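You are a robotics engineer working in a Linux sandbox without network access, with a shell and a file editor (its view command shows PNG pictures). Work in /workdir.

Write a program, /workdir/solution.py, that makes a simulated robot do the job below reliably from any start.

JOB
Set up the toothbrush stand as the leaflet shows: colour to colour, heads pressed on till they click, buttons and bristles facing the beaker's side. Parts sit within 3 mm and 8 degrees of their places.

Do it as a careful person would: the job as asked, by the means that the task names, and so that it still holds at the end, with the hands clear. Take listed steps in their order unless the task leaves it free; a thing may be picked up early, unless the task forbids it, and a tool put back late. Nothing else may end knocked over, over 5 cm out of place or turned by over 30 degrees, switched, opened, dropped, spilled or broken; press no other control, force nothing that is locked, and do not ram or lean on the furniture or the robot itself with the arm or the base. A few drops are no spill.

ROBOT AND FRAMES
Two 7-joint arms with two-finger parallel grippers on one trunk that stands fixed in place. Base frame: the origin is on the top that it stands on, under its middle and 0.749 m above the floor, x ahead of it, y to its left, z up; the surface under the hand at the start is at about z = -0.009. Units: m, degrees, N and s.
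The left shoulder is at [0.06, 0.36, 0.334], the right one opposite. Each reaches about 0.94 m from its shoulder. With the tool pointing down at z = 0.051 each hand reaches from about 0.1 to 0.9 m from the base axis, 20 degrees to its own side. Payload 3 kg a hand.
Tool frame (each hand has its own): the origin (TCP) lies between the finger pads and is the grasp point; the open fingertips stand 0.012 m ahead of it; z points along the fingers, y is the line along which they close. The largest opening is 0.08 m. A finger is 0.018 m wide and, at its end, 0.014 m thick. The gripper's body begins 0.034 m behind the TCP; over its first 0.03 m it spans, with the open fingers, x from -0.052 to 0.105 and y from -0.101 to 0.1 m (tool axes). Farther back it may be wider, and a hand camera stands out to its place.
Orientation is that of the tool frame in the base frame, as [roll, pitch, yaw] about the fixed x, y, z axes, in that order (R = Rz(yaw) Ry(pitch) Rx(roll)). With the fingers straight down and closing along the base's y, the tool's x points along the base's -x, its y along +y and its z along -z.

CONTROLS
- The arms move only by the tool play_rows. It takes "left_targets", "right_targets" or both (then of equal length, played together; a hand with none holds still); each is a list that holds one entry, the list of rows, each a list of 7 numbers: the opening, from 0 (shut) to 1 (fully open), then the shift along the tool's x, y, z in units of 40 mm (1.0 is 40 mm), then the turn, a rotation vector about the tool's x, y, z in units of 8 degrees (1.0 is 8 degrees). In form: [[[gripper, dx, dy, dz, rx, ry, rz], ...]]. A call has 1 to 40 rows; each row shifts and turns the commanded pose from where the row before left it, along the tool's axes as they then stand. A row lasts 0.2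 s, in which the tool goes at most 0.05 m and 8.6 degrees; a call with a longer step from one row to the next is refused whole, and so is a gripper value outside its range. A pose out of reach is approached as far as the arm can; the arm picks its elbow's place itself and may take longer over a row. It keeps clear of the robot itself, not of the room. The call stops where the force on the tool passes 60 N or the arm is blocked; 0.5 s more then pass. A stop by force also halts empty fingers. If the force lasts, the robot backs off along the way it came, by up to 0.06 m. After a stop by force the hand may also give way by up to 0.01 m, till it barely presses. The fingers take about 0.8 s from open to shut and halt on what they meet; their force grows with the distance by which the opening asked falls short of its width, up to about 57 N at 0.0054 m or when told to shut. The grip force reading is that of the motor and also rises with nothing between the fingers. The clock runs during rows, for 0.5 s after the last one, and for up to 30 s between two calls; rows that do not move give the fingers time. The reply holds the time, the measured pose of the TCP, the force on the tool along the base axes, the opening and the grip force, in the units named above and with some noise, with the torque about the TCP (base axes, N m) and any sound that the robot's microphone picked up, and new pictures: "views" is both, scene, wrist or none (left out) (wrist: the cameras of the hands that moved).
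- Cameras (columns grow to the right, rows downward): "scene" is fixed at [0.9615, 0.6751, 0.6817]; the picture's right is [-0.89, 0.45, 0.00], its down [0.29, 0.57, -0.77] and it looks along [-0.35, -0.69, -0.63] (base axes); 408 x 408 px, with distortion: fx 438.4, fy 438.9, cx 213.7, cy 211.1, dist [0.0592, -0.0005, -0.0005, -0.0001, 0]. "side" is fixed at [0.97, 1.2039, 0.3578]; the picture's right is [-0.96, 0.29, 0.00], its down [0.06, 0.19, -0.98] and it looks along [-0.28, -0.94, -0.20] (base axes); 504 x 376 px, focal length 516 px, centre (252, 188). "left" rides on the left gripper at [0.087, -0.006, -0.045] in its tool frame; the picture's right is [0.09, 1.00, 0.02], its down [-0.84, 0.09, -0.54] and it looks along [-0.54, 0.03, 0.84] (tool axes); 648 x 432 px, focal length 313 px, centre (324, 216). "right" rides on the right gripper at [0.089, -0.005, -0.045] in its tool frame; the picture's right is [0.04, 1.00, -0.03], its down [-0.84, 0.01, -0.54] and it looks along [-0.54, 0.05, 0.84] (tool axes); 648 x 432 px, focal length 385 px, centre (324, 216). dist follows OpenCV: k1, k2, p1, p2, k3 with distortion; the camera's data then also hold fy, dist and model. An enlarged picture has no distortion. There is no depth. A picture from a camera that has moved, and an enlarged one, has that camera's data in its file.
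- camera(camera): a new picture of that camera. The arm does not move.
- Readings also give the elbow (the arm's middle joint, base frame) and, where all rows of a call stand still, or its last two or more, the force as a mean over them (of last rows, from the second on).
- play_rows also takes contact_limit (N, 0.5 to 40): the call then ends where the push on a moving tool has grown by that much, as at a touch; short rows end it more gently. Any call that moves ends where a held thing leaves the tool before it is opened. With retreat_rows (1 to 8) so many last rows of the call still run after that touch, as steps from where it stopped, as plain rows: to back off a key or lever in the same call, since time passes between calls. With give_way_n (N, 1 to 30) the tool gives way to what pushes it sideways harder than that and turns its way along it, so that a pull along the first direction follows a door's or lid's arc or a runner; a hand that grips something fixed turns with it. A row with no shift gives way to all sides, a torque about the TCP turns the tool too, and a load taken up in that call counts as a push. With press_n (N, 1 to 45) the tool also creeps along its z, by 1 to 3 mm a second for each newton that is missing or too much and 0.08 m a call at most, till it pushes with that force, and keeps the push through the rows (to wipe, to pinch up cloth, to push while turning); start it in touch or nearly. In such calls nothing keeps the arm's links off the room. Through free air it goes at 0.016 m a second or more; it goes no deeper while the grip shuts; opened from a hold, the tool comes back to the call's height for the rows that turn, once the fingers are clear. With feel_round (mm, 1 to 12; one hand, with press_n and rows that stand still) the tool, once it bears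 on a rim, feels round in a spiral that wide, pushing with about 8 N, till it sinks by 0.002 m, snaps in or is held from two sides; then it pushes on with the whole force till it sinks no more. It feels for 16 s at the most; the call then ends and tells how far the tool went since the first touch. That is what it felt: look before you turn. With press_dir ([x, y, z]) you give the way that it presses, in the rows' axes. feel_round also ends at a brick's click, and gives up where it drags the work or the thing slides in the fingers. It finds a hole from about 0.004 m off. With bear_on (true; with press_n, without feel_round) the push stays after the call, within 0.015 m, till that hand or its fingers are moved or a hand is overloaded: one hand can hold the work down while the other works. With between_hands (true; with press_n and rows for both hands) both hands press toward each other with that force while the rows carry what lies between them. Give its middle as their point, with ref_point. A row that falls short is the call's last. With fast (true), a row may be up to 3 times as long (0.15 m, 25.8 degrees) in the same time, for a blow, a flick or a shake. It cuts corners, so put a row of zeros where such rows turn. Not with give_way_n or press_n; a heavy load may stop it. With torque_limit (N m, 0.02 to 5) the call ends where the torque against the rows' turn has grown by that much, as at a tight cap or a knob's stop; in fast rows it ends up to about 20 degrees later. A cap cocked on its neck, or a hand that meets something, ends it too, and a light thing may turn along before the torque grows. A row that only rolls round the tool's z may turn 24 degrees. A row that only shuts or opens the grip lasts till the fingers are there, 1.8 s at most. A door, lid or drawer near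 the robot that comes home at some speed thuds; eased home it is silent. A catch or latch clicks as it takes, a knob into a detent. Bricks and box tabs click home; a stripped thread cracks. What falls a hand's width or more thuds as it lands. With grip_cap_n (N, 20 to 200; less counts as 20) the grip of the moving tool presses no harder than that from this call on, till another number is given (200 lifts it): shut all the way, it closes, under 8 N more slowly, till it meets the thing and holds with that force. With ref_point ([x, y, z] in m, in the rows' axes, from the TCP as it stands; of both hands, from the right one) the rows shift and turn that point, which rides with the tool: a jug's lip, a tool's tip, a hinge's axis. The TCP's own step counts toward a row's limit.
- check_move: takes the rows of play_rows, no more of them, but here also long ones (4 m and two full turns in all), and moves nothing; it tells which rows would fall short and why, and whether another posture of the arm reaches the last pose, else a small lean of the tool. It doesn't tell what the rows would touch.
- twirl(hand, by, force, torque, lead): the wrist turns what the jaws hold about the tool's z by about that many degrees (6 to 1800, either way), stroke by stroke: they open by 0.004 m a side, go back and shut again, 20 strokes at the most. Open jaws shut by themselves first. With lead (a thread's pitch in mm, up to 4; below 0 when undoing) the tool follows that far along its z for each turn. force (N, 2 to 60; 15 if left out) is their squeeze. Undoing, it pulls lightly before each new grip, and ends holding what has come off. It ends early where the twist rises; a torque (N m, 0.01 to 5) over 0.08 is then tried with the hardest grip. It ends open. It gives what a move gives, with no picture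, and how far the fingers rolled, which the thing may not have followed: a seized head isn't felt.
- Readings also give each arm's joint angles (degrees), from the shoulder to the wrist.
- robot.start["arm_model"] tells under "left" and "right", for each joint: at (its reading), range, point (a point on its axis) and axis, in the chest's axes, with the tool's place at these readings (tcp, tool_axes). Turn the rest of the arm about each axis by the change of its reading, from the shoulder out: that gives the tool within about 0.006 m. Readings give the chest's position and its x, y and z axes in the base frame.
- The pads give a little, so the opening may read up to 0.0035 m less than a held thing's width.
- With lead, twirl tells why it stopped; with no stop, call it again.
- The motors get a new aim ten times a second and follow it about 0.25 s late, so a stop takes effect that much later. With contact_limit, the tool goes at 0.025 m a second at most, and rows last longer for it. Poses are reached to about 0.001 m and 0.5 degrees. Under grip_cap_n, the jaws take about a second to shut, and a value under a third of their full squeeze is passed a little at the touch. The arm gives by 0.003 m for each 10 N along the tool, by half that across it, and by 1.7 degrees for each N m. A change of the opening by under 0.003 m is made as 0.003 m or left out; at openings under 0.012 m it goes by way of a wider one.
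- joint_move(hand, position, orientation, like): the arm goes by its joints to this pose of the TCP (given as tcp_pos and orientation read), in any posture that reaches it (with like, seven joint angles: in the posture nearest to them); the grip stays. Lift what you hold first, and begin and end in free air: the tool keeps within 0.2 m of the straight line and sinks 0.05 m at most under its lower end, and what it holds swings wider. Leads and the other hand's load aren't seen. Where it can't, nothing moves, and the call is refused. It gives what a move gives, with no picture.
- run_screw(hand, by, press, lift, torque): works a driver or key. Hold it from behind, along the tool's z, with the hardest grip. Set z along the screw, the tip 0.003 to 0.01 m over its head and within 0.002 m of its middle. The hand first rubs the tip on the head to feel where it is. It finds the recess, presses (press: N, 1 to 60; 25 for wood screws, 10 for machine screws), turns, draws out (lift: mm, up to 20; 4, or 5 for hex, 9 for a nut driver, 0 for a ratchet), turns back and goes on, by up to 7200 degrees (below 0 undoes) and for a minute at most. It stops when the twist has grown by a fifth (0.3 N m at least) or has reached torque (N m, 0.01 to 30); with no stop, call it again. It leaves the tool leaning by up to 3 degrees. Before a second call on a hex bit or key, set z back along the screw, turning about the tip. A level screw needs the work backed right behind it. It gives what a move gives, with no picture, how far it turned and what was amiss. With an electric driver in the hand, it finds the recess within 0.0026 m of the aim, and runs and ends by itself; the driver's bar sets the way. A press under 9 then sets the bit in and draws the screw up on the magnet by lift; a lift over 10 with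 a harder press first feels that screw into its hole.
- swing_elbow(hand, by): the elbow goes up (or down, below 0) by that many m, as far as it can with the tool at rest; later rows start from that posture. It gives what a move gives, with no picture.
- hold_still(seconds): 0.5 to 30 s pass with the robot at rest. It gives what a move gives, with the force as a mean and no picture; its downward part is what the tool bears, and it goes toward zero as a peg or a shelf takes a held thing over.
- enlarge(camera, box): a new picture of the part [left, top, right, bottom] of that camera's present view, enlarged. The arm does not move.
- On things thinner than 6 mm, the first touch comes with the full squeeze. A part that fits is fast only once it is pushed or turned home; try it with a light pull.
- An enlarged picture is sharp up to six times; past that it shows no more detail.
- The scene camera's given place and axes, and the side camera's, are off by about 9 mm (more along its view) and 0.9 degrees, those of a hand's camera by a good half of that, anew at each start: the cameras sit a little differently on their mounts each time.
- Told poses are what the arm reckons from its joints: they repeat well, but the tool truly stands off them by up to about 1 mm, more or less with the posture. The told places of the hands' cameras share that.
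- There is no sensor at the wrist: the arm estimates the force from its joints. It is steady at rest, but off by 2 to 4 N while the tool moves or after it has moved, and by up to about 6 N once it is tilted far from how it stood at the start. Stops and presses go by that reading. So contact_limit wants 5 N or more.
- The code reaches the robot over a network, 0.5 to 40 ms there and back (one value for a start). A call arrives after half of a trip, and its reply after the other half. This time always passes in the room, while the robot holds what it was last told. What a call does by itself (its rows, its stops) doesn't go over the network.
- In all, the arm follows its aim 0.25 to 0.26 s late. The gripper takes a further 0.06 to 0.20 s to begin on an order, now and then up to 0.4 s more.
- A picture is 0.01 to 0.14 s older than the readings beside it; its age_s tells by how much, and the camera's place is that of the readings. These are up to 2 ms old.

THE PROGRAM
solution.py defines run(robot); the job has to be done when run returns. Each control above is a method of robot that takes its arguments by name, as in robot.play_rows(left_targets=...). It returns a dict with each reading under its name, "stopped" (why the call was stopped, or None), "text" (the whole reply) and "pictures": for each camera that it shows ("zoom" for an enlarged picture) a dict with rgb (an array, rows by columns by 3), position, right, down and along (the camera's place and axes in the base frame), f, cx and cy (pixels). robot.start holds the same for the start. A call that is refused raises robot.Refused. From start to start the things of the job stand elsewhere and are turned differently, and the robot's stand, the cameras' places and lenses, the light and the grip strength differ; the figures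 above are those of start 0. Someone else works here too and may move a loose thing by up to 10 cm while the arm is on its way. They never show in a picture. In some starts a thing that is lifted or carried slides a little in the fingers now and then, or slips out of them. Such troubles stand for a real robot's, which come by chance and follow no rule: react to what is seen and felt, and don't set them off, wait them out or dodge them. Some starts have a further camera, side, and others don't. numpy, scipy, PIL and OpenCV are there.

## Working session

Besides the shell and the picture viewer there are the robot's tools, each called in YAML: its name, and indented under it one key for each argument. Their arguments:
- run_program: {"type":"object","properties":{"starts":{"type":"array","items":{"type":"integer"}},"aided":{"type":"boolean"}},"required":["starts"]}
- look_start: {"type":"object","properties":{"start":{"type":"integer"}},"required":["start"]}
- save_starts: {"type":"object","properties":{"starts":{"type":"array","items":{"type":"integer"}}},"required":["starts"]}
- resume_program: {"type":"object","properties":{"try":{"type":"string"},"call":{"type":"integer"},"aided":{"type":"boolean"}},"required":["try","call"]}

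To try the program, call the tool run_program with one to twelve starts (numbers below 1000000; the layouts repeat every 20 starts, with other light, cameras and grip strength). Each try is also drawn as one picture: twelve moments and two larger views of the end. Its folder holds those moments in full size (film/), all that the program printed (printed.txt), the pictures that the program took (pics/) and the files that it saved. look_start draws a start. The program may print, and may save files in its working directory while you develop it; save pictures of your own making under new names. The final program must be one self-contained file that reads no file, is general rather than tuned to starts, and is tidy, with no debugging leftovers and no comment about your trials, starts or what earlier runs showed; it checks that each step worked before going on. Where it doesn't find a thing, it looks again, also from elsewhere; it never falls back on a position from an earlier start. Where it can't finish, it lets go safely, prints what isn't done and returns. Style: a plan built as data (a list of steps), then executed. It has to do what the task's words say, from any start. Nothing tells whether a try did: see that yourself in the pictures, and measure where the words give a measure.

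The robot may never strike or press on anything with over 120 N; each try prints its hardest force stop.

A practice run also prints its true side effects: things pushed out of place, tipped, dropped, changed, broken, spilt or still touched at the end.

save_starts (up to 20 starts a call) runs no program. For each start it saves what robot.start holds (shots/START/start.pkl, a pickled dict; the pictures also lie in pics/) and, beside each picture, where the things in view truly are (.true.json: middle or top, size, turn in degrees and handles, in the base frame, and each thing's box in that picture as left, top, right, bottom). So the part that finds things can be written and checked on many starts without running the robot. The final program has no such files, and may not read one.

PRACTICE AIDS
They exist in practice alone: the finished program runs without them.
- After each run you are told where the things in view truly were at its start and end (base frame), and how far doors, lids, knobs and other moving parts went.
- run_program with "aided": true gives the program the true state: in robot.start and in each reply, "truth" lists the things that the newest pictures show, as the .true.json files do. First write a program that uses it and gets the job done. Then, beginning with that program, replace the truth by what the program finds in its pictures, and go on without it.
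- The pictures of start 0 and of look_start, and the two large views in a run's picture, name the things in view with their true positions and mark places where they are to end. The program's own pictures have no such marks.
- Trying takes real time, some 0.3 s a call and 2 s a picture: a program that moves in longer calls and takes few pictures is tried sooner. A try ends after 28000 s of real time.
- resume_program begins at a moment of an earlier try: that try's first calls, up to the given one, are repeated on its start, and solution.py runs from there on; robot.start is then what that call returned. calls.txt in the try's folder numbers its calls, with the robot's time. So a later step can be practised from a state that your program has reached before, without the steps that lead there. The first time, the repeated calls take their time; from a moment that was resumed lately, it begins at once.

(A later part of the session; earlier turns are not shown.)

```bash
cd /workdir && cat src/60_job.py
```

```text
# ---------------------------------------------------------------- the job

Step = namedtuple("Step", "action kind colour", defaults=(None, None))

PLAN = ([Step("measure_stand"), Step("survey")]
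        + [Step("fit", "handle", colour) for colour in COLOURS] + [Step("inspect", "handle")]
        + [Step("fit", "ring", colour) for colour in COLOURS]
        + [Step("fit", "head", colour) for colour in COLOURS] + [Step("inspect", "head")]
        + [Step("fit", "beaker"), Step("fit", "tube"), Step("inspect")])
ATTEMPTS = 12

# Viewpoints: the bearing from the arm's own direction, the dip below the level and the distance.
STAND_VIEWS = ((80, 55, 0.34), (20, 85, 0.5), (-50, 50, 0.42), (-110, 55, 0.34), (0, 62, 0.28))
SEARCH_VIEWS = ((-165, 58, 0.42), (-80, 58, 0.42), (70, 58, 0.42), (-5, 70, 0.42))


class Job:
    """Carries out the plan's steps."""

    def __init__(self, robot):
        self.hands = [Hand(robot, "left"), Hand(robot, "right")]
        self.parts = {(step.kind, step.colour): Part(step.kind, step.colour) for step in PLAN if step.action == "fit"}
        self.scene = self.planner = self.attempted = None
        self.troubles = Setback, robot.Refused, ValueError, IndexError
        self.finished, self.clicked, self.attempts, self.setbacks = set(), set(), Counter(), Counter()
        self.overviews, self.searches = [], 0

    # Moving about

    def route(self, hand, target):
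        if self.planner:
            return self.planner.route(hand, target)
        level = max(hand.aim[2, 3], target[2, 3], 0.3)
        return [shift(z=level - pose[2, 3]) @ pose for pose in (hand.aim, target)] + [target]

    def travel(self, hand, target):
        if not hand.load and abs(hand.joints[2]) > 100 or not hand.reaches(*self.route(hand, target)):
            note("detour", hand.joints)
            self.park(hand)
            if not hand.reaches(*self.route(hand, target)):
                raise Setback(f"the {hand.name} arm does not reach")
        hand.move(*self.route(hand, target))

    def park(self, hand):
        """Takes the hand up and to its side, with the arm in an easy posture."""
        place = shift(0.45, 0.47 * hand.side, 0.43) @ TOOL_DOWN
        if distance(hand.aim[:3, 3], place[:3, 3]) < 0.01:
            return
        route = self.route(hand, place)
        if hand.reaches(*route):
            hand.move(*route)
        else:
            with suppress(Setback):
                hand.move(shift(z=max(0.3 - hand.aim[2, 3], 0)) @ hand.aim)
        if distance(hand.aim[:3, 3], place[:3, 3]) > 0.01 or np.abs(hand.joints[[2, 4]]).max() > 45:
            note("unwind", hand.joints)
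            hand.unwind(place)

    def use(self, hand):
        """Makes room for one hand to work."""
        for other in self.hands:
            if other is not hand:
                self.park(other)

    def reaches(self, hand, route):
        self.use(hand)
        return hand.reaches(*route)

    def nearest_hand(self, place):
        return min(self.hands, key=lambda hand: abs(distance(hand.shoulder[:2], place[:2]) - 0.45))

    def face(self, hand, target, bearing, dip, reach):
        """Points the camera at a target from about that side, as far as the arm finds it easy."""
        changes = grid(range(-180, 180, 15), (-15, -8, 0, 8, 15), (0, 0.06, 0.12))
        poses = np.array([hand.facing(target, reach + r, bearing + b, dip + d) for b, d, r in changes])
        cost = np.abs(changes) @ (1 / 40, 1 / 15, 10) + 3 * hand.strain(poses) ** 2 + 50 * (poses[:, 2, 3] < 0.2)
        if self.planner:
            cost += 50 * (self.planner.arm_gaps(hand, poses) < 0.02)
        if not hand.load:
            hand.opening = FULL_OPENING
        for pose in poses[np.argsort(cost)[:40]]:
            clear = not self.scene or gaps(pose[None], self.scene.things(hand.load), self.planner.boxes(hand))[0] > 0.03
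            route = clear and self.route(hand, pose)
            if route and hand.reaches(*route):
                return hand.move(*route)
        raise Setback(f"the {hand.name} arm finds no viewpoint")

    def look_round(self, hand, target, viewpoints, *framing):
        self.use(hand)
        views = []
        for bearing, dip, reach in viewpoints:
            self.face(hand, target, heading(target - hand.shoulder) + bearing * hand.side, dip, reach)
            views.append(hand.picture(*framing))
        return views

    # Finding things

    def measure_stand(self, step, attempt):
        """Finds the stand, and uses it to learn the parts' size and how the cameras sit."""
        self.overviews = []
        for hand in self.hands:
            place = np.array([0.46 + 0.05 * (attempt % 3 - (attempt > 0)), 0.24 * hand.side, 0])
            self.travel(hand, hand.facing(place, 0.56, -12 * attempt * hand.side, 82))
            self.overviews.append(hand.picture())
        found = find_stand(self.overviews, 0.022)
        if not found:
            raise Setback("the stand is not in sight")
        (stand, scale), sightings, touches = found, [], []
        for hand in self.hands:
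            viewpoints = [(bearing + 7 * attempt, dip, reach) for bearing, dip, reach in STAND_VIEWS]
            views = self.look_round(hand, stand[:3, 3], viewpoints, carry(stand, border(*STAND_HALF) * scale), 0.02)
            sightings.append(sight_stand(views, stand, scale))
            if len(sightings[-1]) < 4:
                raise Setback("the stand is not seen clearly")
            stand, scale, _ = calibrate(sightings, touches, stand, scale)
            spot = shift(*carry(stand, np.array([25, 5, 0]) * scale) + FINGERTIP * UP) @ TOOL_DOWN
            touches.append(self.touch(hand, spot))
            hand.opening = FULL_OPENING
            hand.move(shift(z=0.05) @ spot)
            sightings[-1] += sight_stand([hand.picture()], stand, scale)
            hand.move(shift(z=0.2) @ spot)
        stand, scale, corrections = calibrate(sightings, touches, stand, scale)
        well = carry(stand, (circle(10, -8) + (*WELLS["beaker"][:2], 0)) * scale)
        for hand, correction, triples, overview in zip(self.hands, corrections, sightings, self.overviews):
            hand.tune(correction, [overview] + [triple[0] for triple in triples], well)
        self.scene = Scene(self.parts, stand, scale, [triple[0] for triple in sum(sightings, [])] + self.overviews)
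        self.scene.find_leaflet(self.overviews)
        self.scene.find_trays(self.overviews)
        self.scene.find_table(self.overviews)
        self.planner = Planner(self.scene, self.hands, self.reaches)

    def touch(self, hand, pose):
        """The height at which the fingertips meet a surface, which is expected at that pose."""
        hand.opening = SHUT
        hand.move(shift(z=0.2) @ pose, shift(z=0.01) @ pose)
        for _ in range(3):
            if 0 < hand.feel(shift(z=-0.012) @ pose, 0.0012) < 0.016:
                height = hand.pose[2, 3] - FINGERTIP
                hand.move(shift(z=0.01) @ pose)
                return height
        raise Setback("the stand's top is not felt where it was seen")

    def search(self, place, thorough):
        """Looks at a place from four sides, a little differently each time."""
        hand = self.nearest_hand(place)
        target = np.r_[place[:2], self.scene.table + 0.03]
        self.searches += thorough
        viewpoints = [(bearing + wrap(35 * self.searches, 90), dip, reach) for bearing, dip, reach in SEARCH_VIEWS]
        views = self.look_round(hand, target, viewpoints)
        if not thorough:
            self.overviews += views
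            self.scene.find_leaflet(self.overviews)
            self.scene.find_table(self.overviews)
        self.scene.find_trays(views)
        showing = [view for view in views if view.shows(view.project(carry(self.scene.stand, self.scene.top))).mean() > 0.7]
        if len(showing) > 1:
            self.scene.follow_stand(showing)
        self.scene.search(views, target, hand.picture, thorough)

    def look_for_stand(self, hand):
        if not self.scene.follow_stand(self.look_round(hand, self.scene.stand[:3, 3], SEARCH_VIEWS)):
            raise Setback("the stand is not in sight")

    def survey(self, step, attempt):
        """Looks over both sides of the stand, and then for whatever is still missing."""
        for side in (-1, 1):
            beside = carry(self.scene.stand, (0, 0.28 * side, 0))
            trays = [tray[:3, 3] for tray in self.scene.trays if distance(tray[:3, 3], beside) < 0.22]
            self.search((trays + [beside])[0], attempt > 0)
        self.overviews = []
        missing = [part for part in self.parts.values() if part.pose is None]
        if missing:
            self.look_for(*missing)

    def look_for(self, *parts):
        """Searches where the parts were last seen, then all over the table; returns whether they were found."""
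        places = [carry(self.scene.stand, (0, y, 0)) for y in (0.3, -0.3, 0)]
        last = parts[0].last
        for place in places if last is None else [last] + sorted(places, key=lambda place: distance(place, last)):
            self.search(place, True)
            if all(part.pose is not None for part in parts):
                return True
        for (kind, colour), part in self.parts.items():
            self.attempts[Step("fit", kind, colour)] += ATTEMPTS // 3 * (part.pose is None)
        return False

    def look_at(self, hand, part, spread):
        """Measures a part from where the hand is; returns the view."""
        view = hand.picture(self.scene.skin(part), 0.012)
        self.scene.cover([view], part)
        pose = self.scene.verify(part, [view], spread, 0.002)
        if pose is None:
            part.lose()
            raise Setback(f"the {part} is not where it was")
        part.pose = pose
        return view

    # Handling

    def approach(self, grasp, goals, raking=False):
        """Brings the hand close to a part after a last look at it; returns the grasp that then seems best."""
        hand, part = grasp.hand, grasp.part
        self.use(hand)
        lean = 4 if part.tilt() > 3 or part.kind == "ring" else 0.5
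        for _ in range(3):
            hand.opening, self.attempted = grasp.opening, part.pose @ grasp.hold
            self.travel(hand, self.attempted @ shift(z=-HOVER))
            view = self.look_at(hand, part, [0.002, 0.002, 0.001, lean, lean, 6 if SYMMETRY[part.kind] > 90 else 0.01])
            self.scene.settle(part, view)
            grasp = self.planner.grasp(part, goals, [hand], raking=raking)
            if not grasp:
                raise Setback(f"there is no room to take the {part}")
            hand.opening, pose = grasp.opening, part.pose @ grasp.hold
            if turns_between(pose, hand.aim) < 10:
                break
        else:
            self.travel(hand, pose @ shift(z=-HOVER))
        note("pick", part, hand.name, "%.1f" % grasp.cost, pose[:3, 3] * 1e3, "lean %.0f" % angle_between(-pose[:3, 2], UP), "turn %.0f" % heading(grasp.hold[:3, 0]), "open %.1f" % (grasp.opening * 1e3))
        hand.move(pose @ shift(z=-HOVER), pose @ shift(z=-0.045), step=0.008)
        return grasp

    def pick(self, grasp, goals):
        """Takes hold of a part."""
        _, hand, part, hold, opening = self.approach(grasp, goals)
        pose, caught = part.pose @ hold, self.scene.caught(part)
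        short = hand.feel(pose, 0.005)
        if short > 2.5 * MM and hand.feel(pose) > 2.5 * MM:
            hand.move(pose @ shift(z=-HOVER), step=0.015)
            part.lose()
            raise Setback(f"something is in the way of the {part}")
        if caught:
            hand.feel(shift(z=-0.012) @ pose, 0.002)
        elif short:
            hand.move(hand.aim @ shift(z=-MM))
        stopped = hand.set_jaws(0, grip_cap_n=SQUEEZE[part.kind])
        hand.load, hand.held, hand.release, hand.clicked = part, inverse(hand.pose) @ part.pose, opening, False
        hand.held = shift(y=-(hand.held @ hold)[1, 3]) @ hand.held
        excess = hand.width - self.planner.thickness(part, inverse(hold))
        note("gripped %.1f of %.1f" % (hand.width * 1e3, (hand.width - excess) * 1e3), "%.1f" % (short * 1e3), stopped or "")
        if stopped or not -4.8 < excess / MM < (0.4 if part.kind == "ring" and not caught else 2.2):
            self.let_go(hand)
            part.lose()
            raise Setback(f"the fingers do not hold the {part} alone")
        hand.release = release(part, opening)

    def rake(self, ring):
        """Draws a ring into the open with the corner of a fingertip."""
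        goals = self.planner.open_ground(ring)
        grasp = self.planner.grasp(ring, goals, raking=True)
        if not grasp:
            ring.lose()
            raise Setback(f"there is no way to reach the {ring}")
        _, hand, _, hold, _ = self.approach(grasp, goals, raking=True)
        hand.move(shift(z=0.012) @ ring.pose @ hold, shift(z=0.006) @ ring.pose @ hold, step=0.006)
        hand.feel(shift(z=-0.003) @ ring.pose @ hold, 0.001)
        way = shift(*goals[0, :2, 3] - ring.pose[:2, 3])
        hand.edge(shift(z=0.5 * MM) @ hand.aim, way @ shift(z=0.5 * MM) @ hand.aim)
        hand.move(hand.aim, shift(z=0.012) @ hand.aim, hand.aim @ shift(z=-HOVER), step=0.006)
        ring.pose = way @ ring.pose
        self.scene.settle(ring, self.look_at(hand, ring, [0.003, 0.003, 0.001, 2, 2, 0.01]))

    def lift(self, hand):
        hand.move(shift(z=0.03) @ hand.aim, step=0.01)

    def lever(self, hand):
        """Eases the held ring up a tray's rim while a fingertip keeps the tray down; lets go of it unless it has come free.

        It is free if that fingertip, set down farther out, lands on the rim: the tray has not come along.
        """
        ring, outward = hand.load, -TRIAL_SHIFT * self.scene.inward(self.scene.middle(hand.load))
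        stroke = self.planner.levering(ring, hand.aim)
        hand.press(12, stroke)
        note("levered", hand.pose[:3, 3] * 1e3, hand.force, hand.reply[f"{hand.name}_wrist_torque"], hand.width)
        hand.ease()
        levered = min(stroke, key=lambda pose: turns_between(pose, hand.aim))
        over, beside = shift(z=0.012) @ levered, shift(*outward) @ shift(z=0.012) @ levered
        if hand.width > 0.015:
            hand.edge(over, beside)
            free = all(hand.feel(shift(z=-depth) @ beside, 0.002) for depth in (0.009, 0.01))
            note("  trial", free, hand.pose[2, 3] - levered[2, 3], hand.width)
            if free and hand.width > 0.015:
                return True
            hand.edge(beside, over, levered)
        hand.load = None
        hand.set_jaws(hand.release + 0.003)
        hand.edge(shift(z=0.002) @ hand.aim, shift(z=0.004) @ stroke[0], shift(z=0.02) @ stroke[0])
        hand.move(stroke[0] @ shift(z=-HOVER), step=0.015)
        return False

    def let_go(self, hand):
        hand.load.pose, hand.load = hand.pose @ hand.held, None
        hand.set_jaws(hand.release)
        hand.move(*[hand.aim @ shift(z=-z) for z in (0.003, 0.007, 0.012, 0.02, HOVER)], step=0.015)
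< truncated lines 296-320 >
... mouth, shaken=shaken)
        if part.kind in STATIONS:
            handle = self.parts["handle", part.colour]
            scene.cover([view], handle)
            pose, share = scene.fit(handle, handle.pose, [view], [0.001, 0.001, 0.0004, 0.1, 0.1, 0.1], 0.002, 4)
            note("  handle %.2f" % share, (pose[:3, 3] - handle.pose[:3, 3]) * 1e3)
            handle.pose = pose if share > 0.45 else handle.pose
        else:
            view.hide(scene.things())
            pose, share = fit_stand(view, scene.stand, scene.scale, [0.001, 0.001, 1e-5, 1e-3, 1e-3, 0.2], 0.002, 0)
            note("  stand %.2f" % share, (pose[:3, 3] - scene.stand[:3, 3]) * 1e3)
            scene.stand = pose if share > 0.45 else scene.stand
        return share > 0.45

    def carry_to_seat(self, hand, height):
        """Brings the held part over its seat and looks at both; returns the turn about its axis with which it is to go in."""
        part = hand.load
        for first in (True, False, False):
            cost, goal = self.planner.goal(hand, part, inverse(hand.held), hand.release, self.planner.seats(part))
            if cost > BARRED + 15:
                break
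            spin = inverse(self.scene.seat(part)) @ goal
            self.travel(hand, shift(z=height) @ goal @ inverse(hand.held))
            if not self.look_at_seat(hand) and first:
                self.look_for_stand(hand)
            elif turns_between(goal @ inverse(hand.held), hand.aim) < 10:
                return spin
        raise Setback(f"the {part} has shifted in the fingers")

    def lower_into_seat(self, hand):
        """Lines the held part up with its seat and lowers it till it rests there."""
        part, scene = hand.load, self.scene
        travel = (SHAFT_TOP - STATIONS[part.kind] if part.kind in STATIONS else DEPTHS[part.kind]) * scene.scale
        entered = travel - 3 * MM if part.kind == "head" else 2.5 * MM
        spin = self.carry_to_seat(hand, travel + 0.02)

        def over(height, aside=(0, 0)):
            return shift(*aside, height) @ scene.seat(part) @ spin @ inverse(hand.held)

        for aside in MM * np.array([(0, 0), (0, 0), (1.5, 0), (-1.5, 0), (0, 1.5), (0, -1.5)]):
            hand.move(over(travel + 0.016, aside), over(travel + 0.005, aside), step=0.005)
            for _ in range(2):
                hand.feel(over(-0.008, aside))
                offset = inverse(scene.seat(part)) @ hand.pose @ hand.held
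                note("  lowered", offset[:3, 3] * 1e3, hand.force)
                if offset[2, 3] < entered:
                    return
            hand.move(over(travel + 0.02), step=0.006)
            self.look_at_seat(hand, shaken=True)
        raise Setback(f"the {part} does not go into its place")

    def straighten(self, hand):
        """Lines a held head up with its handle, which turns along with it till the oval socket stops it on either side."""
        head, handle = hand.load, self.parts["handle", hand.load.colour]
        spin = self.spin(head, head.pose)
        stop = np.copysign(SOCKET_PLAY, spin)
        angles = np.r_[np.linspace(spin, -stop, int(abs(spin + stop) / 2.5)), np.linspace(-stop, stop, 16), np.linspace(stop, 0, 9)]
        hand.play([hand.aim @ hand.held @ turn(z=angle - spin) @ inverse(hand.held) for angle in angles])
        handle.pose = handle.pose @ turn(z=-self.spin(handle, handle.pose))

    def press_home(self, hand):
        """Presses a head on, harder and harder till it clicks."""
        hand.clicked |= hand.load in self.clicked
        for force, rows in ((20, 11), (33, 9), (45, 13)):
            if not hand.clicked:
                hand.press(force, [hand.aim] * rows)
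        for _ in range(3):
            sunk = (hand.pose @ hand.held - self.scene.seat(hand.load))[2, 3] < -3 * MM
            if not hand.clicked and not sunk and hand.force[2] < 52:
                hand.play(hand.path([hand.aim @ shift(z=0.002)] * 3, 0.001))
        note("  pressed", hand.force[2], hand.clicked, (inverse(self.scene.seat(hand.load)) @ hand.pose @ hand.held)[:3, 3] * 1e3)
        if hand.clicked:
            self.clicked.add(hand.load)
        hand.ease()

    def set_down(self, hand):
        """Stands the held part on a bare place of the table, or lays it there if the hand cannot stand it up."""
        part = hand.load
        part.pose = hand.pose @ hand.held
        goals = [self.planner.goal(hand, part, inverse(hand.held), hand.release, self.planner.spots(part, tilt))
                 for tilt in part.rests()]
        goal = min(goals, key=lambda goal: max(goal[0], BARRED))[1]
        if goal is None:
            raise Setback(f"there is no room to set the {part} down")
        self.travel(hand, shift(z=0.04) @ goal @ inverse(hand.held))
        with suppress(Setback):
            self.look_in_hand(hand, shaken=True)
            hand.move(shift(z=0.035) @ goal @ inverse(hand.held), step=0.008)
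        for _ in range(2):
            hand.feel(shift(z=goal[2, 3] - (hand.aim @ hand.held)[2, 3] - 0.008) @ hand.aim, 0.0025)
            if (hand.pose @ hand.held - goal)[2, 3] < 1.5 * MM:
                break
        if part.kind == "head" and hand.held[2, 2] < -0.98:
            # Loosened fingers slide down the neck first, lest the brush hang on one of them.
            hand.set_jaws(0.0125)
            hand.edge(*[hand.aim @ shift(z=0.003)] * 2)
            hand.held = shift(z=-0.003) @ hand.held
        self.let_go(hand)

    def spin(self, part, pose):
        """By how much a part in that pose is turned from the way it is to face."""
        period = SYMMETRY[part.kind]
        return wrap(heading((inverse(self.scene.stand) @ pose)[:3, 0]), period) if period > 90 else 0.0

    def sits(self, part, pose, slack=4.5):
        """Whether a part in that pose is down in its seat, which then centres it, and faces the right way."""
        offset, spin = inverse(self.scene.seat(part)) @ pose, abs(self.spin(part, pose))
        if part.kind == "head":
            handle = self.parts["handle", part.colour]
            spin = max(spin, abs(self.spin(handle, handle.pose)) - 1)
        tilt = angle_between(pose[:3, 2], UP)
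        note("sits", part, offset[:3, 3] * 1e3, "%.1f %.1f %.1f" % (self.spin(part, pose), spin, tilt))
        return np.hypot(*offset[:2, 3]) < 8 * MM and -6 < offset[2, 3] / MM < 3.5 and spin < slack and tilt < 6

    # The steps

    def fit(self, step, attempt):
        """Puts a part in its place."""
        part = self.parts[step.kind, step.colour]
        if any(hand.load for hand in self.hands):
            raise Setback("a hand is not free")
        if part.kind == "head":
            self.choose_head(part)
        if part.pose is None and not self.look_for(part):
            raise Setback(f"the {part} is not found")
        sat = self.sits(part, part.pose)
        if sat and part.kind != "head":
            part.seated = True
            return
        ready = not (part.lying() and part.kind in STATIONS or self.scene.caught(part))
        grasp = ready and self.planner.grasp(part, self.planner.seats(part))
        if not grasp:
            self.make_ready(part)
            return
        hand = grasp.hand
        self.pick(grasp, self.planner.seats(part))
        if self.on_shaft(part, part):
            self.straighten(hand)
        else:
            self.lift(hand)
            self.lower_into_seat(hand)
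        if part.kind == "head":
            self.press_home(hand)
        self.let_go(hand)
        part.pose = upright(part.pose)
        if part in self.clicked:
            part.pose[2, 3] = self.scene.seat(part)[2, 3]
        self.look_at(hand, part, [0.001, 0.001, 0.002, 0.5, 0.5, 4])
        if part.kind == "head" and not (sat or part in self.clicked):
            raise Setback(f"the {part} has not clicked")
        if not self.sits(part, part.pose):
            raise Setback(f"the {part} does not sit right")
        part.seated = True

    def on_shaft(self, head, part):
        """Whether a head is already on the shaft that is to take that part."""
        return head.kind == "head" and distance(head.pose[:3, 3], self.scene.seat(part)[:3, 3]) < 0.03

    def choose_head(self, part):
        """The heads are all alike: makes the easiest one this step's part."""
        def effort(head):
            grasp = not head.lying() and self.planner.grasp(head, self.planner.seats(part))
            return not self.on_shaft(head, part), grasp.cost if grasp else np.inf, head.tilt()

        loose = [other for other in self.scene.known() if other.kind == "head" and not other.seated and other not in self.clicked]
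        if loose and part not in self.clicked:
            part.swap(min(loose, key=effort))

    def make_ready(self, part):
        """Stands a lying part up or turns it so that this can be done, or takes away a neighbour that is in the way."""
        candidates = sorted(self.scene.riders(part), key=lambda rider: self.planner.holds(rider)[0].min()) or [part]
        for other in candidates:
            if self.planner.cornered(other):
                self.rake(other)
                return
            for tilt in other.rests():
                spots = self.planner.spots(other, tilt)
                grasp = self.planner.grasp(other, spots)
                if grasp:
                    self.set_aside(grasp, spots)
                    return
            candidates += [one for one in self.planner.blockers(other, spots) if one not in candidates]
        part.lose()
        raise Setback(f"there is no way to take the {part}")

    def set_aside(self, grasp, spots):
        hand, part = grasp.hand, grasp.part
        note("setting aside", part)
        caught, fallen = self.scene.caught(part), part.lying()
        self.pick(grasp, spots)
        if not caught or self.lever(hand):
            self.lift(hand)
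            self.set_down(hand)
        if caught or fallen:
            part.lose()
            self.look_for(part)
        else:
            self.look_at(hand, part, [0.002, 0.002, 0.001, 2, 2, 8])

    def inspect(self, step, attempt):
        """Looks at the stand from the front and checks the parts that have been put in."""
        scene = self.scene
        target = scene.on_stand((-20, 0, 70))
        hand = self.nearest_hand(target)
        self.use(hand)
        seated = [part for part in scene.known() if part.seated]
        views = []
        for bearing in (150, 210):
            self.face(hand, target, heading(scene.stand[:3, 0]) + bearing, 48, 0.3)
            views.append(hand.picture(np.concatenate([scene.on_stand(border(*STAND_HALF)), *map(scene.skin, seated)]), 0.01))
        if not scene.follow_stand(views):
            self.look_for_stand(hand)
            raise Setback("the stand was moved")
        for part in seated:
            scene.cover(views, part)
            showing = scene.shown(part, part.pose, views)
            pose = scene.verify(part, showing, [0.002, 0.002, 0.002, 1, 1, 8], 0.003) if showing else part.pose
            if scene.carries(part):
                part.pose = part.pose if pose is None else frame(part.pose[:3, 3], upright(pose)[:3, :3])
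            elif pose is None or not self.sits(part, pose, 6):
                part.pose, part.seated = part.pose if pose is None else pose, False
                if part.kind == "ring" and self.parts["head", part.colour] in seated:
                    self.attempts[Step("fit", "ring", part.colour)] = ATTEMPTS
                elif pose is None:
                    part.lose()
        if not all(part.seated for part in seated):
            raise Setback("a part is out of place")

    def recover(self, hand):
        """Lifts a hand clear, and sets down what it still holds."""
        part = hand.load
        if part:
            part.pose = hand.pose @ hand.held
            hand.opening = 0
            hand.play([hand.aim] * 12)
            slid = [shift(z=z) @ hand.held for z in np.arange(0, 0.05, 0.002)]
            fitting = [held for held in slid if abs(self.planner.thickness(part, held) - MM - hand.width) < 3.5 * MM]
            hand.held = (fitting + slid)[0]
            if hand.empty():
                hand.load = None
                part.lose()
        if hand.aim[2, 3] < 0.22:
            hand.move(shift(z=HOVER) @ hand.aim, step=0.015)
        if hand.load:
            self.set_down(hand)
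            part.lose()

    def done(self, step):
        return self.parts[step.kind, step.colour].seated if step.action == "fit" else step in self.finished

    def possible(self, step):
        before = step.colour and {"ring": "handle", "head": "ring"}.get(step.kind)
        ready = step is PLAN[0] or self.scene and (not before or self.parts[before, step.colour].seated)
        return ready and self.attempts[step] < ATTEMPTS

    def effort(self, step):
        """How hard a step looks among those for the other colours."""
        part = self.parts.get((step.kind, step.colour))
        if step.action != "fit" or step.kind not in ("handle", "ring") or part.pose is None:
            return 0
        return max(self.planner.holds(part)[0].min(), 1) + self.attempts[step] + 3 * self.scene.caught(part)

    def execute(self, plan):
        """Works through the steps in their order, the easiest colour first; returns those that could not be done."""
        while True:
            open_steps = [step for step in plan if not self.done(step)]
            possible = list(filter(self.possible, open_steps))
            if not possible:
                return open_steps
            step = min((step for step in possible if step[:2] == possible[0][:2]), key=self.effort)
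            note("STEP", *step, self.attempts[step], self.hands[0].reply["clock"], self.hands[1].reply["clock"])
            self.attempted = None
            try:
                getattr(self, step.action)(step, self.attempts[step])
                self.finished.add(step)
                self.attempts[step] += 0.5
            except self.troubles as setback:
                self.setbacks[str(setback)] += 1
                note("SETBACK", setback)
                if self.attempted is not None:
                    self.planner.failed.append(self.attempted)
                for hand in self.hands:
                    with suppress(*self.troubles):
                        self.recover(hand)
                self.attempts[step] += 1

    def finish(self):
        """Leaves both hands empty and clear of the work."""
        for hand in self.hands:
            for action in (self.recover, self.recover, self.park):
                with suppress(*self.troubles):
                    action(hand)


def run(robot):
    job = Job(robot)
    undone = job.execute(PLAN)
    job.finish()
    for setback, count in job.setbacks.items():
        print(f"Setback ({count}x): {setback}.")
    for step in undone:
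        print("Not done:", *filter(None, step))
    if not undone:
        print("The toothbrush stand is set up.")
```

```bash
cd /workdir && sed -n 292,325p src/60_job.py; cat src/40_hand.py
```

```text
    def let_go(self, hand):
        hand.load.pose, hand.load = hand.pose @ hand.held, None
        hand.set_jaws(hand.release)
        hand.move(*[hand.aim @ shift(z=-z) for z in (0.003, 0.007, 0.012, 0.02, HOVER)], step=0.015)

    def look_in_hand(self, hand, *framed, shaken=False):
        """Measures how the part sits in the fingers, in which a shaken one may have swung; returns the view."""
        part, pads = hand.load, hand.pose @ shift(z=0.005)
        part.pose = hand.pose @ hand.held
        view = hand.picture(np.concatenate([self.scene.skin(part), *framed]), 0.012)
        self.scene.cover([view], part)
        spread = [0.0015, 0.0005, 0.002, 1.5, 3, 3 if part.kind in ("handle", "tube") else 0.01]
        fits = {swing: self.scene.measure(part, pads @ turn(y=swing) @ inverse(pads) @ part.pose, [view], spread, 0.003, 6, pads)
                for swing in ((0, -4, 4, -8, 8, -13, 13) if shaken else (0,))}
        pose, share = fits[max(fits, key=lambda swing: fits[swing][1] - abs(swing) / 400)]
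        change = inverse(hand.pose) @ pose @ inverse(hand.held)
        note("in hand %.2f" % share, change[:3, 3] * 1e3, turn_of(change), "w %.1f" % (hand.width * 1e3))
        if share < 0.4:
            raise Setback(f"the {part} is not seen in the fingers")
        part.pose, hand.held = pose, inverse(hand.pose) @ pose
        if share > 0.7 and part.kind not in WELLS and abs(hand.held[1, 2]) < 0.05:
            hand.trim(across(hand.held[:3, 3], hand.held[:3, 2])[1])
        return view

    def look_at_seat(self, hand, shaken=False):
        """Measures the held part and, in the same view, the stand or handle that is to take it; returns whether that is seen."""
        part, scene = hand.load, self.scene
        mouth = carry(scene.seat(part), circle(0.02 if part.kind in STATIONS else 0.05, -0.015))
        view = self.look_in_hand(hand, mouth, shaken=shaken)
        if part.kind in STATIONS:
            handle = self.parts["handle", part.colour]
            scene.cover([view], handle)
            pose, share = scene.fit(handle, handle.pose, [view], [0.001, 0.001, 0.0004, 0.1, 0.1, 0.1], 0.002, 4)
            note("  handle %.2f" % share, (pose[:3, 3] - handle.pose[:3, 3]) * 1e3)


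# ---------------------------------------------------------------- arms

TOOL_DOWN = frame(axes=np.diag([-1.0, 1.0, -1.0]))
FULL_OPENING, SHUT = 0.08, 0.004
FINGERTIP = 0.012


class Hand:
    """One arm with its gripper and camera."""

    def __init__(self, robot, name):
        self.robot, self.name = robot, name
        self.side = 1 if name == "left" else -1
        self.shoulder = np.add(robot.start["chest position"], robot.start["arm_model"][name]["point"][0])
        self.clicked = False
        self.read(robot.start)
        self.aim, self.opening = self.pose, self.width
        picture = robot.start["pictures"].get(name) or robot.camera(camera=name)["pictures"][name]
        first = View(picture)
        self.mount, self.f, self.size = inverse(self.pose) @ first.told, first.f, first.size
        self.correction, self.balance = np.eye(4), np.ones(3)
        self.load = self.held = self.release = None

    def read(self, reply):
        def own(key):
            return np.array(reply[f"{self.name}_{key}"])

        self.reply = reply
        self.pose = frame(own("tcp_pos"), Rotation.from_euler("xyz", own("orientation"), degrees=True).as_matrix())
        self.force, self.width, self.joints = own("force"), float(own("width")), own("joint angles")
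        self.clicked |= any(sound in (reply.get("heard") or "") for sound in ("snap", "click"))

    def empty(self):
        return self.width < 2.5 * MM

    def posture(self, poses):
        """For tool poses, with the elbow up: the wrist's place, the forearm's direction, the wrist's bend and roll."""
        x, z, tip = (poses[..., :3, i] for i in (0, 2, 3))
        forearm = usual = unit((tip - self.shoulder) * (1, 1, 0)) - 0.3 * UP
        for _ in range(6):
            outward = unit(across(forearm, z) * np.sign(dot(across(forearm, z), usual)) + 0.05 * across(usual, z))
            wrist = tip - 0.207 * z - 0.088 * outward - self.shoulder
            span = np.clip(np.linalg.norm(wrist, axis=-1, keepdims=True), 0.1, 0.719)
            at_wrist = np.arccos((span ** 2 + 0.3928 ** 2 - 0.3266 ** 2) / (2 * span * 0.3928))
            rise = np.arcsin(unit(wrist)[..., 2:]) - at_wrist - np.radians(12.1)
            forearm = unit(wrist * (1, 1, 0)) * np.cos(rise) + UP * np.sin(rise)
        bend = np.degrees(np.arctan2(dot(forearm, outward), dot(forearm, z)))[..., 0]
        roll = np.arctan2(dot(np.cross(outward, x), z), -dot(outward, x))[..., 0]
        return wrist + self.shoulder, forearm, bend, wrap(self.side * np.degrees(roll) + 45) - 45

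    def strain(self, poses):
        """0 for easy poses, about 1 where the arm comes to the end of its reach or of a joint."""
        wrist, _, bend, roll = self.posture(poses)
        span = np.linalg.norm(wrist - self.shoulder, axis=-1)
        near = distance(poses[..., :2, 3] - 0.207 * poses[..., :2, 2], self.shoulder[:2])
        return np.max([0 * span, (span - 0.62) / 0.08, (0.3 - span) / 0.09, (20 - bend) / 45,
                       (np.abs(roll + 45) - 120) / 35, (0.35 - near) / 0.075], 0)

    def path(self, targets, step=0.045, swing=8.0):
        """Poses in short steps along straight lines through the targets, rolling the way the wrist has room."""
        poses, roll = [self.aim], self.joints[6]
        for target in targets:
            start = poses[-1]
            change = inverse(start) @ target
            lean = unit(np.cross(UP, change[:3, 2])) * angle_between(UP, change[:3, 2])
            new_roll = self.posture(target)[3]
            expected = self.side * (roll - new_roll)
            twist = turn_of(turn(*-lean) @ change)[2]
            if abs(twist) > 10:
                twist = expected + wrap(twist - expected)
            count = int(max(np.linalg.norm(change[:3, 3]) / step, np.hypot(np.linalg.norm(lean), twist) / swing)) + 1
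            poses += [start @ shift(*t * change[:3, 3]) @ turn(*t * lean) @ turn(z=t * twist)
                      for t in np.arange(1, count + 1) / count]
            roll = new_roll
        return poses

    def rows(self, poses):
        changes = [inverse(a) @ b for a, b in zip(poses, poses[1:])]
        grip = np.clip(self.opening / FULL_OPENING, 0, 1)
        rows = [np.r_[grip, c[:3, 3] / 0.04, turn_of(c) / 8].tolist() for c in changes]
        return {f"{self.name}_targets": [rows]}

    def reaches(self, *targets):
        poses = self.path(targets, 0.1, 25)
        try:
            reply = self.robot.check_move(**self.rows(poses[:-1:len(poses) // 40 + 1] + poses[-1:]))
        except self.robot.Refused:
            return False
        return "fall short" not in reply["text"]

    def play(self, poses, **options):
        """Follows the poses; returns why the arm stopped early, if it did."""
        for first in range(0, len(poses) - 1, 40):
            batch = poses[first:first + 41]
            try:
                self.read(self.robot.play_rows(**self.rows(batch), **options))
            except self.robot.Refused as refusal:
                raise Setback(f"the {self.name} arm refused a move: {refusal}") from refusal
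            self.aim = self.pose if self.reply["stopped"] else batch[-1]
            if self.reply["stopped"]:
                return self.reply["stopped"]
        return None

    def move(self, *targets, step=0.045):
        """Moves through free air and comes to rest."""
        for _ in range(3):
            stopped = self.play(self.path(targets + targets[-1:] * 2, step))
            if stopped:
                raise Setback(f"the {self.name} arm {stopped}")
            if self.load and self.empty():
                raise Setback(f"the {self.load} has slipped out")
            miss = inverse(self.aim) @ self.pose
            if np.linalg.norm(miss[:3, 3]) < 3 * MM and np.linalg.norm(turn_of(miss)) < 1.5:
                self.aim = self.aim @ nudge(0.3 * np.r_[miss[:3, 3], turn_of(miss)])
                return
            note("resync", miss[:3, 3] * 1e3, turn_of(miss), self.joints)
            self.aim, targets = self.pose, targets[-1:]
            if np.linalg.norm(miss[:3, 3]) > 0.04:
                break
        raise Setback(f"the {self.name} arm fell short")

    def edge(self, *targets):
        """Moves slowly, for where the hand may be in touch with something."""
        self.play(self.path(targets, 0.002, 1.5))

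    def unwind(self, target):
        """Goes to the target by the joints, in a posture like the one at the start."""
        orientation = Rotation.from_matrix(target[:3, :3]).as_euler("xyz", degrees=True)
        self.read(self.robot.joint_move(hand=self.name, position=target[:3, 3].tolist(), orientation=orientation.tolist(),
                                        like=list(self.robot.start[f"{self.name}_joint angles"])))
        self.aim = self.pose

    def feel(self, target, step=0.003):
        """Moves straight toward the target till something is met; returns how far short of it that was."""
        start = self.aim
        way = unit(target[:3, 3] - start[:3, 3])
        if not self.play(self.path([target], step), contact_limit=6.5):
            return 0.0
        short = (target[:3, 3] - self.pose[:3, 3]) @ way
        self.aim = shift(*-short * way) @ target
        return short

    def press(self, force, poses):
        """Pushes along the fingers with a force while following the poses."""
        self.play(poses, press_n=force)
        self.aim = self.aim @ shift(z=(inverse(self.aim) @ self.pose)[2, 3])

    def ease(self):
        self.press(2, [self.aim] * 9)

    def set_jaws(self, opening, **options):
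        self.opening = opening
        return self.play([self.aim] * 3, **options)

    def tune(self, correction, views, white):
        """Adopts the camera's true mounting, and balances its colours on points of the stand that its views show."""
        for view in views:
            view.pose = view.told @ correction
        colour = colour_at(views, white) / STAND_TINT
        self.correction, self.balance = correction, self.balance * colour[1] / colour
        for view in views:
            view.balance = self.balance

    def trim(self, aside):
        """Corrects the camera's place by how far aside it shows a thing that the fingers hold in their middle."""
        self.correction = inverse(self.mount) @ shift(y=-np.clip(0.4 * aside, -0.7 * MM, 0.7 * MM)) @ self.mount @ self.correction

    def camera_pose(self, pose=None):
        return (self.pose if pose is None else pose) @ self.mount @ self.correction

    def facing(self, target, distance, bearing, dip):
        """The tool pose from which the camera looks at the target along a bearing, dipping below the level."""
        eye = self.camera_pose(np.eye(4))
        pose = turn(z=bearing) @ turn(y=dip - 90 + angle_between(eye[:3, 2], UP)) @ TOOL_DOWN
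        return shift(*target - carry(pose @ eye, (0, 0, distance))) @ pose

    def picture(self, points=None, margin=0.0):
        """A picture enlarged so that it just holds the points and a margin round them."""
        low, span = np.zeros(2), self.size
        if points is not None:
            seen = carry(inverse(self.camera_pose()), np.reshape(points, (-1, 3)))
            depth = np.maximum(seen[:, 2:], 0.02)
            pixels = self.size / 2 + self.f * seen[:, :2] / depth
            first = np.clip((pixels - self.f * margin / depth).min(0), 0, self.size)
            last = np.clip((pixels + self.f * margin / depth).max(0), 0, self.size)
            span = np.ceil(self.size * max(1 / 6, *(last - first) / self.size))
            low = np.clip(np.round((first + last - span) / 2), 0, self.size - span)
        reply = self.robot.enlarge(camera=self.name, box=[int(v) for v in (*low, *low + span)])
        fingers = [carry(self.pose, corners_of(box + [[-MM], [MM]])) for box in hand_boxes(self.width)[:6]]
        return View(reply["pictures"]["zoom"], self.correction, fingers, self.balance)
```

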